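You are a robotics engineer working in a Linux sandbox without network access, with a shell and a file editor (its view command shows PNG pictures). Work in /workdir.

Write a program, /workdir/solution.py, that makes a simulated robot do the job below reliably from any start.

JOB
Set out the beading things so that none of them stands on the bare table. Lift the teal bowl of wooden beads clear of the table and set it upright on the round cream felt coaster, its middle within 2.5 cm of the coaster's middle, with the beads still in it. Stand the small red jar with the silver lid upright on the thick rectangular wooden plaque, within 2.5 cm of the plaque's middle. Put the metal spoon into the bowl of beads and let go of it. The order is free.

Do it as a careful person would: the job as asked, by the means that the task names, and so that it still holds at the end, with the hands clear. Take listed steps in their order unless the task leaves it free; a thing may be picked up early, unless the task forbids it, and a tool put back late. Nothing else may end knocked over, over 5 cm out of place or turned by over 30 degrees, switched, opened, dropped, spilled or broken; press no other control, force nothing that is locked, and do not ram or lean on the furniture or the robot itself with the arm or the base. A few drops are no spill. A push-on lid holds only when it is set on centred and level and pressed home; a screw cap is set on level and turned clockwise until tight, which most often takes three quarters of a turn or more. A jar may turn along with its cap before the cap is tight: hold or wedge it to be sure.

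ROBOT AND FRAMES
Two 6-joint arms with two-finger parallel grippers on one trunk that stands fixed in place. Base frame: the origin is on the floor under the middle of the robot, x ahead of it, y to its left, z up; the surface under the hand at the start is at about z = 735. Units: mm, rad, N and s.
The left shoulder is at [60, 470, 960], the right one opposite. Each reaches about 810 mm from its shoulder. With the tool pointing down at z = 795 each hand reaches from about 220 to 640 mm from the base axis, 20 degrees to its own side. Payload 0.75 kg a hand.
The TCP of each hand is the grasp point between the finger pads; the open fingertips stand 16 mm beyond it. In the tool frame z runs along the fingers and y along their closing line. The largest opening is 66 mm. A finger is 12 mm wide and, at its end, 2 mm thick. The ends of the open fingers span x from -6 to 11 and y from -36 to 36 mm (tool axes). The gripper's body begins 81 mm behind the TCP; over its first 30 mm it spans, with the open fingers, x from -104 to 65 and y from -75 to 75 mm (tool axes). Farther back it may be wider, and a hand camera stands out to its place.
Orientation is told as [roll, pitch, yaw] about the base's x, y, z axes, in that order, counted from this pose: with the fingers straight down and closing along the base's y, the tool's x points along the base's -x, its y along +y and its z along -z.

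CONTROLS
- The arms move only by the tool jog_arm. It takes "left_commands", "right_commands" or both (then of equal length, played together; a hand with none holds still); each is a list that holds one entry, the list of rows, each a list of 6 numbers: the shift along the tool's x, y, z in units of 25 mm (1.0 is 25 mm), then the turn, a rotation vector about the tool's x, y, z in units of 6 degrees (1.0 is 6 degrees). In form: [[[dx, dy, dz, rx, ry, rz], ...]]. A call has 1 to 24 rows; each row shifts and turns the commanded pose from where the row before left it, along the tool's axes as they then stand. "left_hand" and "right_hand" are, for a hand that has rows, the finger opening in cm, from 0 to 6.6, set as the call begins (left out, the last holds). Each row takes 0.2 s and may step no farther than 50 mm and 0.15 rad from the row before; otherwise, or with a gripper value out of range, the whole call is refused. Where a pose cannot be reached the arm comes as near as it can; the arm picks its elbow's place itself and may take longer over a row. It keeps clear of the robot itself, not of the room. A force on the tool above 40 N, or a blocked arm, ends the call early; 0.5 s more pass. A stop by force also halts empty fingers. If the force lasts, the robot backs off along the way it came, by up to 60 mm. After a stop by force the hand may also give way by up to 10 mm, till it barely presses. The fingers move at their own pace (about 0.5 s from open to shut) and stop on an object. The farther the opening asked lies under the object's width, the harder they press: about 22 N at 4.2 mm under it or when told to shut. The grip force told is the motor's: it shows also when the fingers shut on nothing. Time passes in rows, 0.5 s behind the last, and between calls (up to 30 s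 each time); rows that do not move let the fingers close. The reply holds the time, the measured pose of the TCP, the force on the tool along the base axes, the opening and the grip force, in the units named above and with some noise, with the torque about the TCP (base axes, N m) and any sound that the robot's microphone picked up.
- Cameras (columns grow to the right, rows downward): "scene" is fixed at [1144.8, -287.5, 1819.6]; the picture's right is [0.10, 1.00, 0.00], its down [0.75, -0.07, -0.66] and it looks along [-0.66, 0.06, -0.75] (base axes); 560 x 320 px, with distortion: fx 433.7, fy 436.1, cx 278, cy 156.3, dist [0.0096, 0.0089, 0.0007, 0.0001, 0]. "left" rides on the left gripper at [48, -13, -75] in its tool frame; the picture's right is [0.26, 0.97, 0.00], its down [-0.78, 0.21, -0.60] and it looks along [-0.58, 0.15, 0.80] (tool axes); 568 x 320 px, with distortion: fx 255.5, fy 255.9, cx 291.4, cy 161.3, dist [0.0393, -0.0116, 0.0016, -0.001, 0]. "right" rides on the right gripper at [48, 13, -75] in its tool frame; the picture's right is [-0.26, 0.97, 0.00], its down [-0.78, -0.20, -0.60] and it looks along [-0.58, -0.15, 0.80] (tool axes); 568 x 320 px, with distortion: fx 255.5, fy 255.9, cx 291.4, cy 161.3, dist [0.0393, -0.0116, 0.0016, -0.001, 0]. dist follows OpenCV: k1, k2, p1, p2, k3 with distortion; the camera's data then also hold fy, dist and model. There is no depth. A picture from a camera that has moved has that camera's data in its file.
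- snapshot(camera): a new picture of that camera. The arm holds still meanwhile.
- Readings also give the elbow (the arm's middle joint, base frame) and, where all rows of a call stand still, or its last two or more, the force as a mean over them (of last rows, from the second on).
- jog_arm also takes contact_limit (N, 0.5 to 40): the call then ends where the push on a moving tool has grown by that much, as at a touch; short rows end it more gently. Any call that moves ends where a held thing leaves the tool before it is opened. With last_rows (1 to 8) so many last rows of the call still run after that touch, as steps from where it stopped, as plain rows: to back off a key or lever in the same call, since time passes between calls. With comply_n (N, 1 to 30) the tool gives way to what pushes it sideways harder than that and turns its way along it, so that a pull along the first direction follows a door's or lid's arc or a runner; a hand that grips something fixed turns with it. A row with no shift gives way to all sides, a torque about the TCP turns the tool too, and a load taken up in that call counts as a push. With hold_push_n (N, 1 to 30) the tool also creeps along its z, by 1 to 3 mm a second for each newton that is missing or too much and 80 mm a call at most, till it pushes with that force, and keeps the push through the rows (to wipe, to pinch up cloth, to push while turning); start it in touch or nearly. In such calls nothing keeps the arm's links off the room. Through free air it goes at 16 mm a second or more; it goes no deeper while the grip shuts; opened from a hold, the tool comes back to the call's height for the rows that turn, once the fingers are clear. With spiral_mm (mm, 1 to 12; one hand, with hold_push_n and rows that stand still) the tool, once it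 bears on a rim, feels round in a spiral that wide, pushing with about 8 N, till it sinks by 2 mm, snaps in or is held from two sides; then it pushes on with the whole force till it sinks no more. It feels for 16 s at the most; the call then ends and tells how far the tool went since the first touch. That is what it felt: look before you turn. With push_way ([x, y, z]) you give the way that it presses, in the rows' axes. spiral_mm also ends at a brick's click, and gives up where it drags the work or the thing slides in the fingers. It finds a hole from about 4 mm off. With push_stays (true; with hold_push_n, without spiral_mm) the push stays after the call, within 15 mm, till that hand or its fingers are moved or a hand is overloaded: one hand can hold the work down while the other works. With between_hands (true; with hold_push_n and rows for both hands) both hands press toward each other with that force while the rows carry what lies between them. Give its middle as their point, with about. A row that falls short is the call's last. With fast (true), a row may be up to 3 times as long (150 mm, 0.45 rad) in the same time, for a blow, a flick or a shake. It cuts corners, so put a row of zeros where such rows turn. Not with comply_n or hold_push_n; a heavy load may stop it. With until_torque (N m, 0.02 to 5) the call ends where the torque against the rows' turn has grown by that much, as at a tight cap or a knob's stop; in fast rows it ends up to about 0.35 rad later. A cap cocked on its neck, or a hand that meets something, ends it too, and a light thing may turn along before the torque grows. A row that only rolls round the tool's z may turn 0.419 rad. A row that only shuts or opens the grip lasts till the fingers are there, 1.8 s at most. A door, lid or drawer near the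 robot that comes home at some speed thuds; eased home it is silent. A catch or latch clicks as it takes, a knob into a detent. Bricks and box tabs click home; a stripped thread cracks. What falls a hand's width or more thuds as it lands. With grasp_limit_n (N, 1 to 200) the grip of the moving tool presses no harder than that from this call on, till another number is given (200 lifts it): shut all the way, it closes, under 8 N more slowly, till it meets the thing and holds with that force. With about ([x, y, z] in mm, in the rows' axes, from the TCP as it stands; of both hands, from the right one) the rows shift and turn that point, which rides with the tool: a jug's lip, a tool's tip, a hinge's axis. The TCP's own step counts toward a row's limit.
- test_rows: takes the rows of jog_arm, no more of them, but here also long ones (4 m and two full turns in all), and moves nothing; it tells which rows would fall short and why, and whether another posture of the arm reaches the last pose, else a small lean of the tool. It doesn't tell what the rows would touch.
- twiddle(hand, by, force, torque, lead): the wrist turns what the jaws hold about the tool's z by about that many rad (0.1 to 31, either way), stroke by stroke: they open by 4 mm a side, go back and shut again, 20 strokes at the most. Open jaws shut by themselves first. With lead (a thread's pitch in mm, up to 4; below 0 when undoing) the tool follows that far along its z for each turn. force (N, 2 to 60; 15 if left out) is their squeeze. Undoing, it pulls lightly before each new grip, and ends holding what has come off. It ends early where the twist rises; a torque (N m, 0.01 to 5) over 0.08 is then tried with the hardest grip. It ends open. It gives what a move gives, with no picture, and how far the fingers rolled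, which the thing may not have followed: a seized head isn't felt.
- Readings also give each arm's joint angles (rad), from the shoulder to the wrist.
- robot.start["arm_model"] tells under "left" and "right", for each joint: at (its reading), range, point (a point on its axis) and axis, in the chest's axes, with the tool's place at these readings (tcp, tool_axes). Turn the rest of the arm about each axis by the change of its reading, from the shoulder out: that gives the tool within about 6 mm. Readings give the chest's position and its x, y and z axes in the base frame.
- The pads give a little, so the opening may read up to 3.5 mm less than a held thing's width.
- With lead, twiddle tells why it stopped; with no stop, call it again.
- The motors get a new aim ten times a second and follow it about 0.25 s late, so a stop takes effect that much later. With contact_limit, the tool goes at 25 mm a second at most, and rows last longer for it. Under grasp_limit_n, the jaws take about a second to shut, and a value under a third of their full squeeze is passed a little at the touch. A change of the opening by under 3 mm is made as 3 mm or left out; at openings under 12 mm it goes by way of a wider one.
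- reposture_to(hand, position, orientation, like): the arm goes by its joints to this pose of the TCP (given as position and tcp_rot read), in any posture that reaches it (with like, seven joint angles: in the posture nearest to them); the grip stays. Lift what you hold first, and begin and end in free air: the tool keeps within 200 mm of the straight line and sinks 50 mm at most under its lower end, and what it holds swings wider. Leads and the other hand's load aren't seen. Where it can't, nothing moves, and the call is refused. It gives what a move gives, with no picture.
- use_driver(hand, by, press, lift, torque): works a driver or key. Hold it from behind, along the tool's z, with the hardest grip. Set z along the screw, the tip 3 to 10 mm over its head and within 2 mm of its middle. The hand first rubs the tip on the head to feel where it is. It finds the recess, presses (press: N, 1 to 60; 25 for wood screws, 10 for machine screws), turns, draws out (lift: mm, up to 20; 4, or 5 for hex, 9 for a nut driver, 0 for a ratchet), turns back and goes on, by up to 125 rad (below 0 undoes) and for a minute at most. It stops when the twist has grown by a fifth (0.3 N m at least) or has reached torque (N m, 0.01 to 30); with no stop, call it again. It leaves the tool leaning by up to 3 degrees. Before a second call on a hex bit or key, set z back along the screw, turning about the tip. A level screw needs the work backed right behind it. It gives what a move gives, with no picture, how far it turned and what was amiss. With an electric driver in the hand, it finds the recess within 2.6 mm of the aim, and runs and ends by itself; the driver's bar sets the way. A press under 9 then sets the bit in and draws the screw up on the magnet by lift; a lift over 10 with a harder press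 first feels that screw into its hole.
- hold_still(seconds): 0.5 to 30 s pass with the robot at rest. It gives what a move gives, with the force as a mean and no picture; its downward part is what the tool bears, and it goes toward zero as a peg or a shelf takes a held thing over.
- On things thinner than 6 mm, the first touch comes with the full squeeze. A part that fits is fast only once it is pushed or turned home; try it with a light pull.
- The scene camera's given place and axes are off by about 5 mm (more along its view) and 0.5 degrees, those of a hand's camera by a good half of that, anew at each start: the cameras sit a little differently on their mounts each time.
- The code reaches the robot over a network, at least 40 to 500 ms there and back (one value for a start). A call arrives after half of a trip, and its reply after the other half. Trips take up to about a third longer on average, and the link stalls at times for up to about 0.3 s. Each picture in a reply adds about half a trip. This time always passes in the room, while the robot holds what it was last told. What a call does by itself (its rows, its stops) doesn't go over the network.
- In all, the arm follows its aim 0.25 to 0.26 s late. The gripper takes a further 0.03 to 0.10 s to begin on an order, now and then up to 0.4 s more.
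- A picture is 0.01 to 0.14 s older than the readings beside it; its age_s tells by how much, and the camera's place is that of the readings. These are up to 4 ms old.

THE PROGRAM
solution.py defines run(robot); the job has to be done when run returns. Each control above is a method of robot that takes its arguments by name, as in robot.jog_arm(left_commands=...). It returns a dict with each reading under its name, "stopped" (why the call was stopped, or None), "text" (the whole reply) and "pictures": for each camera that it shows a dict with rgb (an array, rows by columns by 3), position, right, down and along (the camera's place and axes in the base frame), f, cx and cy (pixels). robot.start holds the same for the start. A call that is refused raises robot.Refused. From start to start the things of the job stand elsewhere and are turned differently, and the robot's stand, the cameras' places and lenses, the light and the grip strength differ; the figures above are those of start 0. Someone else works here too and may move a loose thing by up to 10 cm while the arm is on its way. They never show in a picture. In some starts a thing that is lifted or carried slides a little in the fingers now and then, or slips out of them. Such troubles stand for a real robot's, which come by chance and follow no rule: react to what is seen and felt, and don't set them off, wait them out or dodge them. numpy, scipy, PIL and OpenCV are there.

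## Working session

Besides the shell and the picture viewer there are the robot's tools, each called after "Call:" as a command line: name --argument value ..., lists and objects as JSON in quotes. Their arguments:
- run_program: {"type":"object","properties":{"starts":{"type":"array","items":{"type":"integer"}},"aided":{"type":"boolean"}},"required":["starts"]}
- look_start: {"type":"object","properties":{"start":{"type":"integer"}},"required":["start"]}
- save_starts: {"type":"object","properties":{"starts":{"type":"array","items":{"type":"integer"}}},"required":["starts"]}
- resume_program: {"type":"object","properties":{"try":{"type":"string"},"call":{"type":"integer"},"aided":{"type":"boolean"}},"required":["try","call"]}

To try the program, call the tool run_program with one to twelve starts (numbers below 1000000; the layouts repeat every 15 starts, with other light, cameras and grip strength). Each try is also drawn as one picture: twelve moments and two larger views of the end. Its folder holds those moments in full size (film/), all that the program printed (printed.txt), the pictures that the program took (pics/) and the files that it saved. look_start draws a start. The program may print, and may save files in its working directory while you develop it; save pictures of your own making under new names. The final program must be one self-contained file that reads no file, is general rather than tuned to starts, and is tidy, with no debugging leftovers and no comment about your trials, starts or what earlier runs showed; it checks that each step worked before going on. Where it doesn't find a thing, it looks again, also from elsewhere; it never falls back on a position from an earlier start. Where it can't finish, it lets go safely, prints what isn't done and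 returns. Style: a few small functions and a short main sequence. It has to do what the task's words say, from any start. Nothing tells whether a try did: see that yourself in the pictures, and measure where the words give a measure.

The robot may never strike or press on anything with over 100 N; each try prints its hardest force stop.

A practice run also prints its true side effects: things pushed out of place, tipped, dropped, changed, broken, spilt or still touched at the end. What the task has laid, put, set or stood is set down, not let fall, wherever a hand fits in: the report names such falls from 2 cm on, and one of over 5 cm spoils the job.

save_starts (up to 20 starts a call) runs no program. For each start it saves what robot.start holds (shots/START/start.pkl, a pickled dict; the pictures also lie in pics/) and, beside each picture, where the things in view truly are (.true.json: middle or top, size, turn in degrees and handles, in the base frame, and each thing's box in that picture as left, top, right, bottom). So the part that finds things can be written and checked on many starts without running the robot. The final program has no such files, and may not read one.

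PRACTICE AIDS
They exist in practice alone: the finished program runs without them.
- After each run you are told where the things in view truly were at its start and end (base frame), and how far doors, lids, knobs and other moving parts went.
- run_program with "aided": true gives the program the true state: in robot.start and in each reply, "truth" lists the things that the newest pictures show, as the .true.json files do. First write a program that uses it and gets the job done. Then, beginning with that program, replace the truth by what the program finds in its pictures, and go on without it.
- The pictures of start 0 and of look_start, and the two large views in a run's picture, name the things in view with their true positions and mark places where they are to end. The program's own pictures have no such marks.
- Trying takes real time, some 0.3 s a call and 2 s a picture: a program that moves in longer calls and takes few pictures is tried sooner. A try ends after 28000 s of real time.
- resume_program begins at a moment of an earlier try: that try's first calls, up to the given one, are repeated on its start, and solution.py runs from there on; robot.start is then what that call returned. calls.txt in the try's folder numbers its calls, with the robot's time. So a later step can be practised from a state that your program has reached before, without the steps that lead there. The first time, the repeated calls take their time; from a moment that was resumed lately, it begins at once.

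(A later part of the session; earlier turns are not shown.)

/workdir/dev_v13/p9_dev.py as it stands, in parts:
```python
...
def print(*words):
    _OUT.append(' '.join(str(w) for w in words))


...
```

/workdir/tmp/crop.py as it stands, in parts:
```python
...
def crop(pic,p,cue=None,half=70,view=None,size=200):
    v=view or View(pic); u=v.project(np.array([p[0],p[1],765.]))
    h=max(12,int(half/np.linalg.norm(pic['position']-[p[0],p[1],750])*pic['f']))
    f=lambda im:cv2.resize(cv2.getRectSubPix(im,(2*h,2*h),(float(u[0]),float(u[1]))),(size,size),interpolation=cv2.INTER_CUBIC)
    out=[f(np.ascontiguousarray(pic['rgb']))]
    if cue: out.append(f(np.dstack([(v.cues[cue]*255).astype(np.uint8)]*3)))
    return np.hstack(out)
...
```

View /workdir/tmp/ends.png

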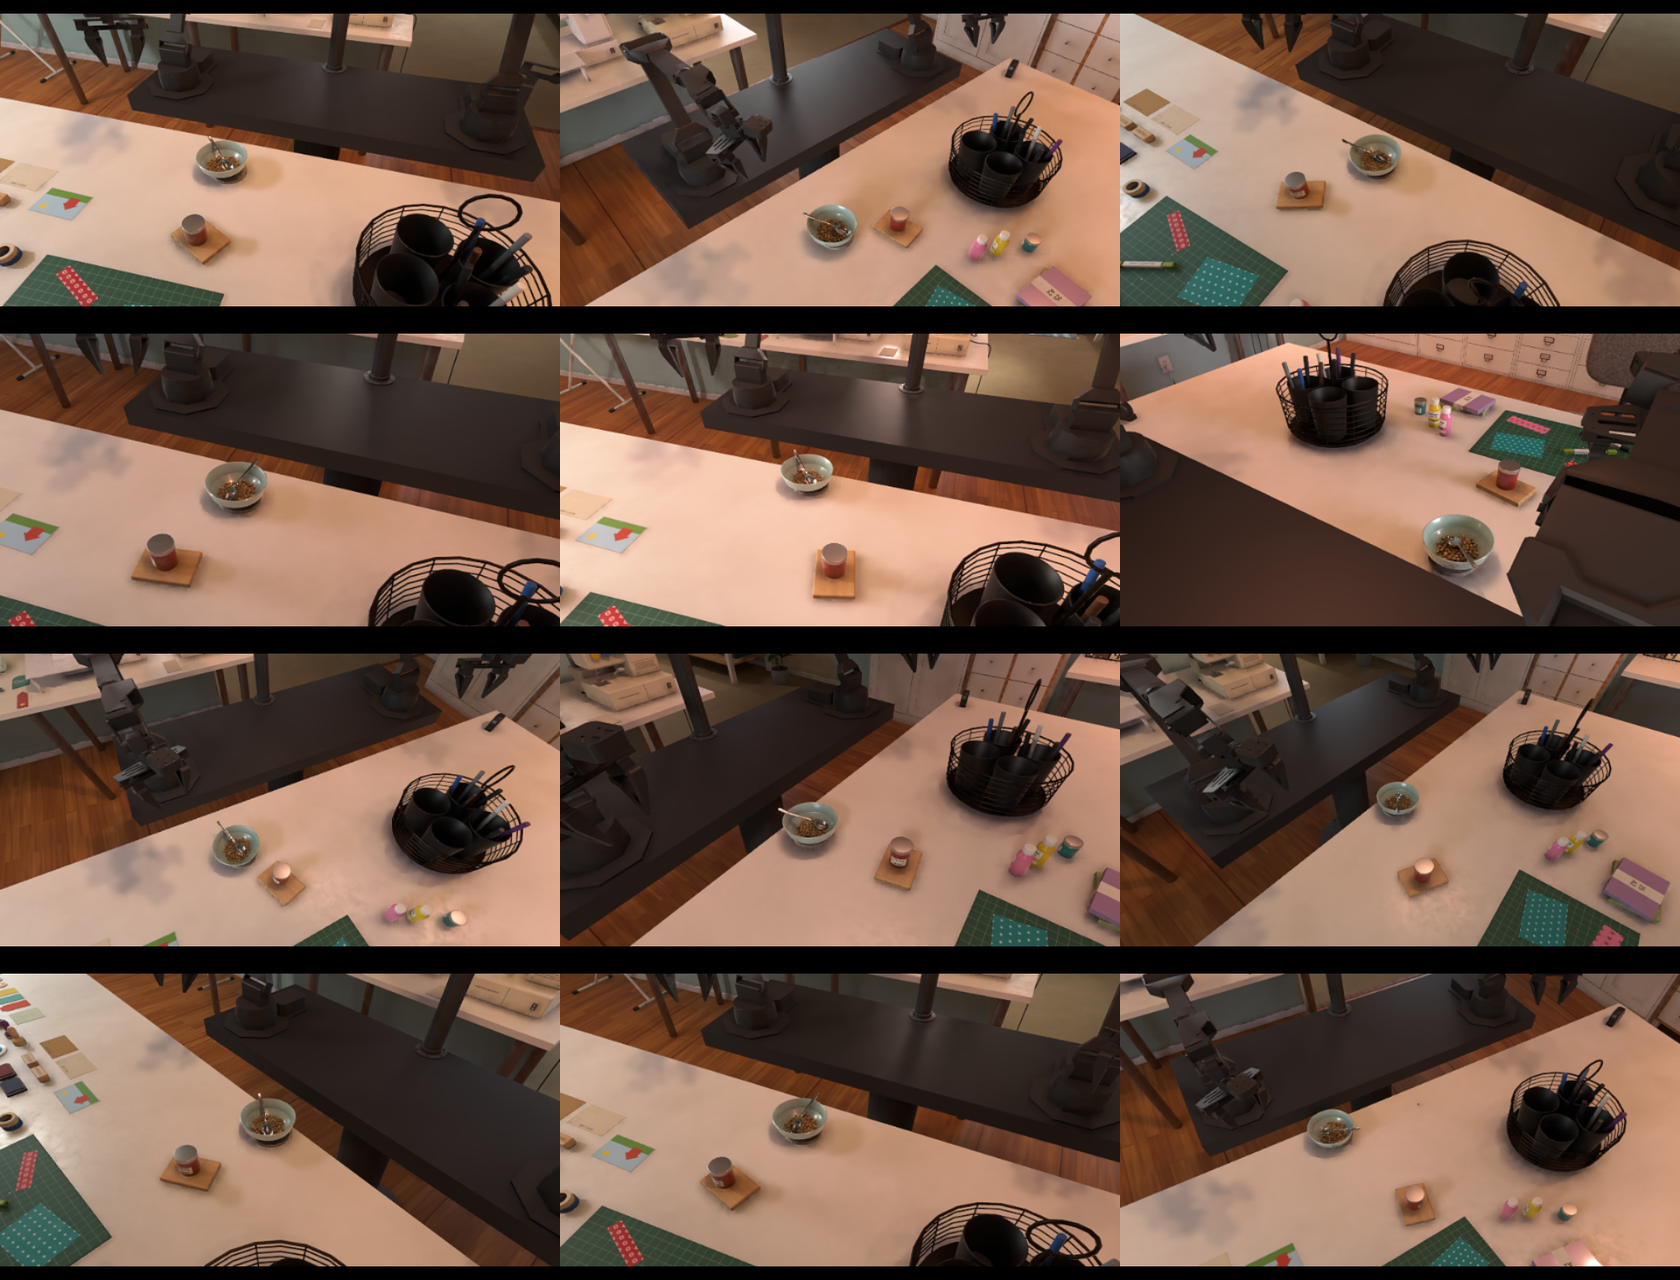

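View /workdir/runs/054_start219/film.png

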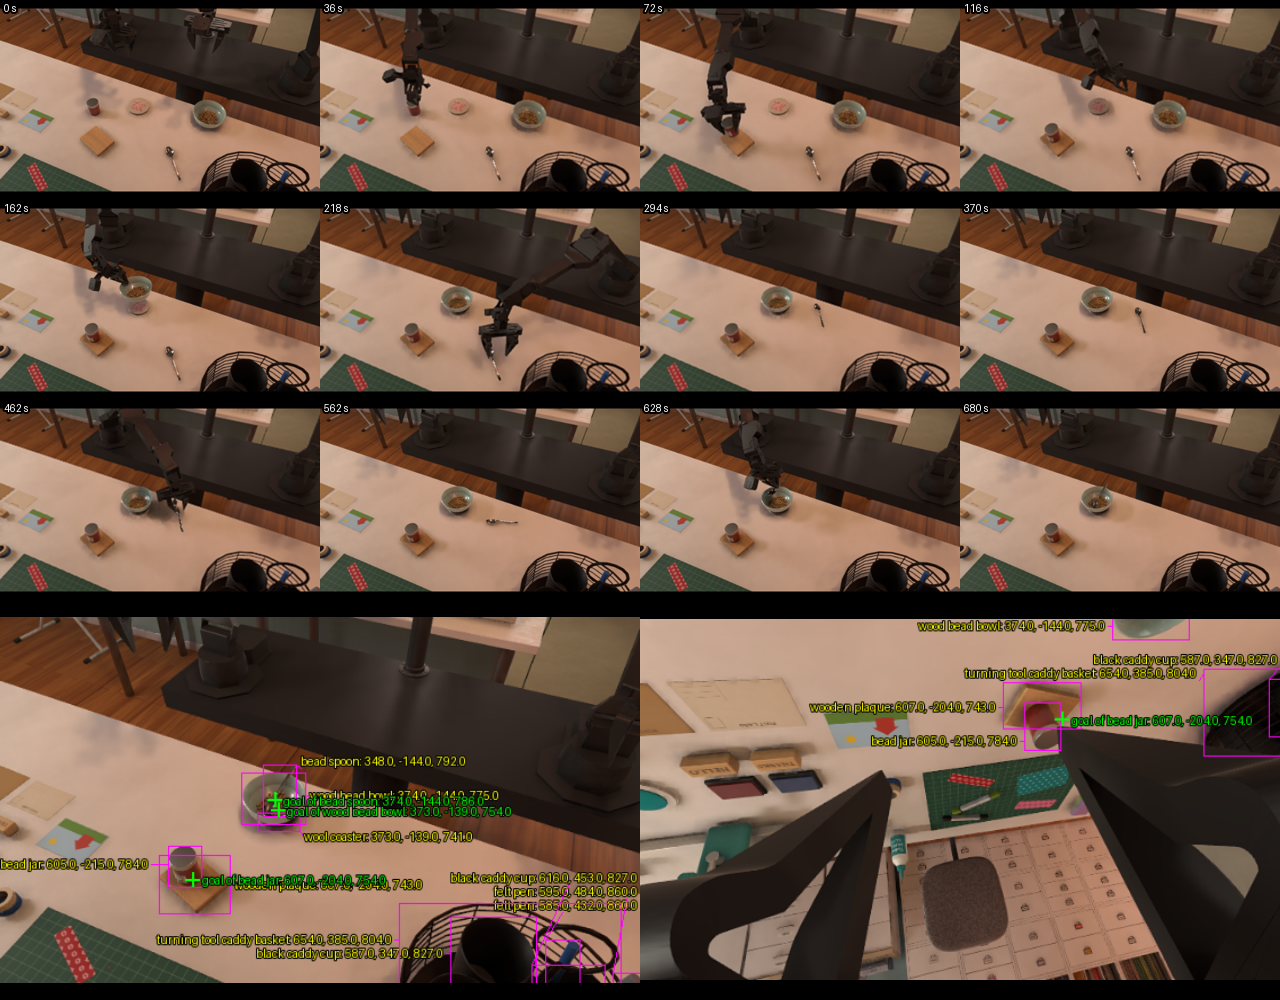

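```bash
cd /workdir/runs/054_start220 && ls pics | grep png | tr '\n' ' '; cat printed.txt; python - <<'EOF'
from PIL import Image, ImageDraw
import glob
fs=sorted(glob.glob('film/*.png')); print(Image.open(fs[0]).size)
W=Image.new('RGB',(4*420,3*280))
for i,f in enumerate(fs):
    im=Image.open(f).convert('RGB'); w,h=im.size
    im=im.crop((int(.3*w),int(.3*h),int(.675*w),int(.3*h+.25*w))).resize((420,280),Image.BICUBIC)
    ImageDraw.Draw(im).text((4,4),f,fill='yellow'); W.paste(im,((i%4)*420,(i//4)*280))
W.save('/workdir/tmp/v220.png')
EOF
```

```text
000_left.png 000_right.png 000_scene.png 007_scene.png 010_right.png 014_right.png 017_right.png 051_scene.png 094_right.png 097_scene.png 099_right.png 104_right.png 107_right.png 150_scene.png 152_right.png 155_right.png 158_right.png 195_scene.png 236_right.png 240_scene.png 242_left.png 244_left.png 295_scene.png 297_right.png 300_right.png 304_right.png 346_scene.png 375_scene.png 377_right.png Trying again: stopped in row 10 (right hand): the held thing left the tool; the commanded pose is now the measured one
Trying again: the spoon is not in the fingers
(640, 400)
```

View /workdir/tmp/v220.png

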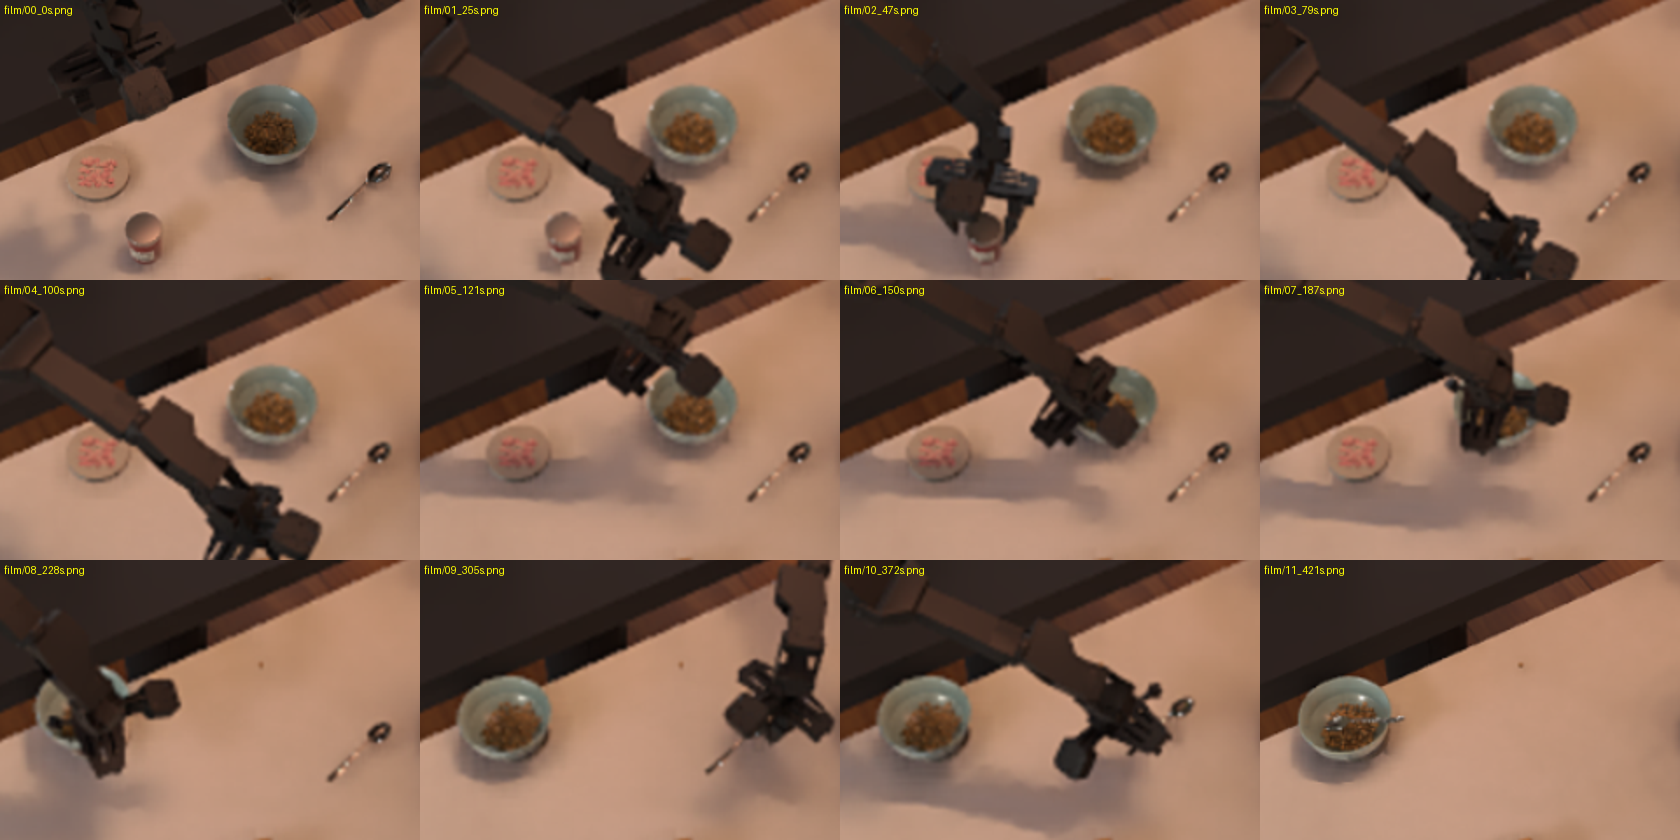

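```bash
cd /workdir/runs/054_start220 && python - <<'EOF'
from PIL import Image, ImageDraw
names=['104_right','155_right','158_right','242_left','244_left','297_right']
W=Image.new('RGB',(1136,960))
for i,n in enumerate(names):
    im=Image.open(f'pics/{n}.png').convert('RGB'); ImageDraw.Draw(im).text((4,4),n,fill='yellow')
    W.paste(im,((i%2)*568,(i//2)*320))
W.save('/workdir/tmp/v220b.png')
EOF
```

```text
(no output)
```

View /workdir/tmp/v220b.png

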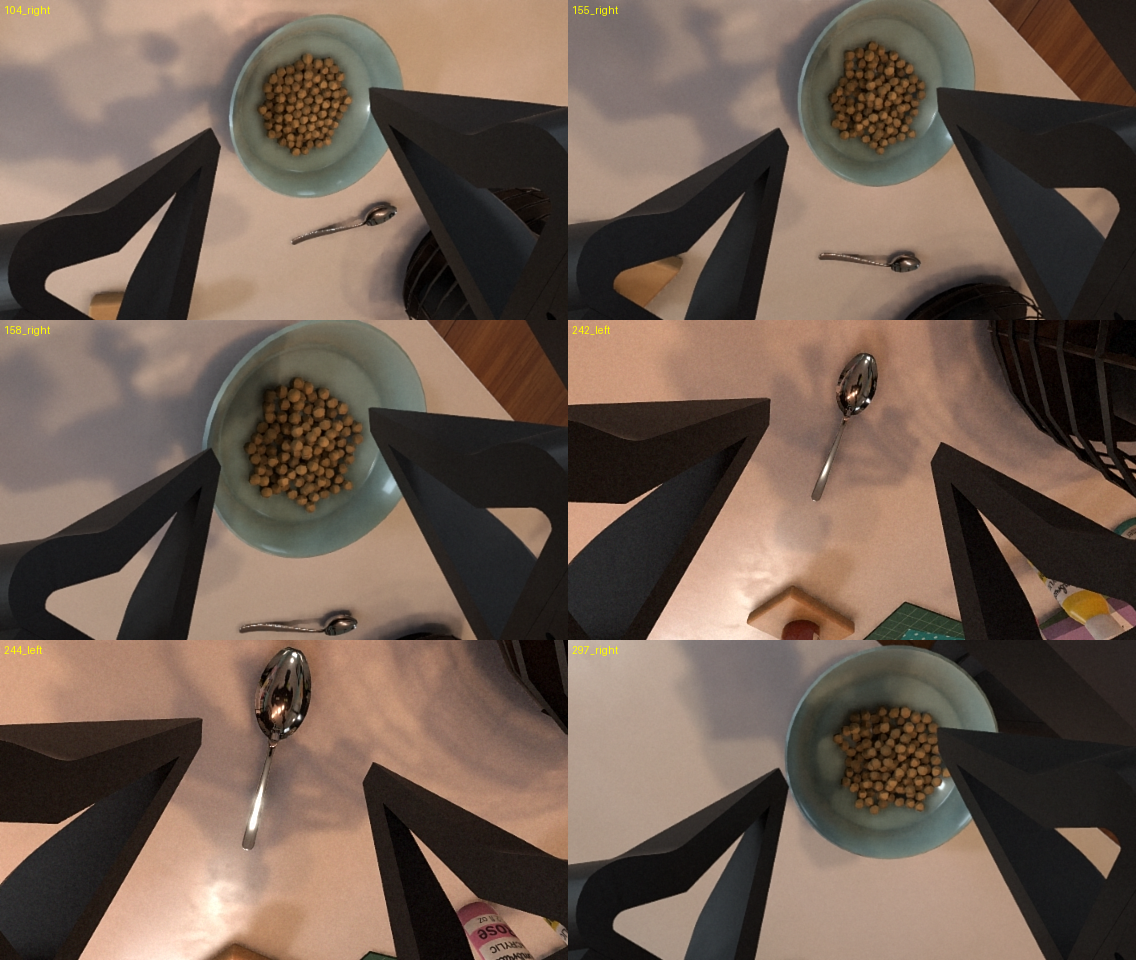

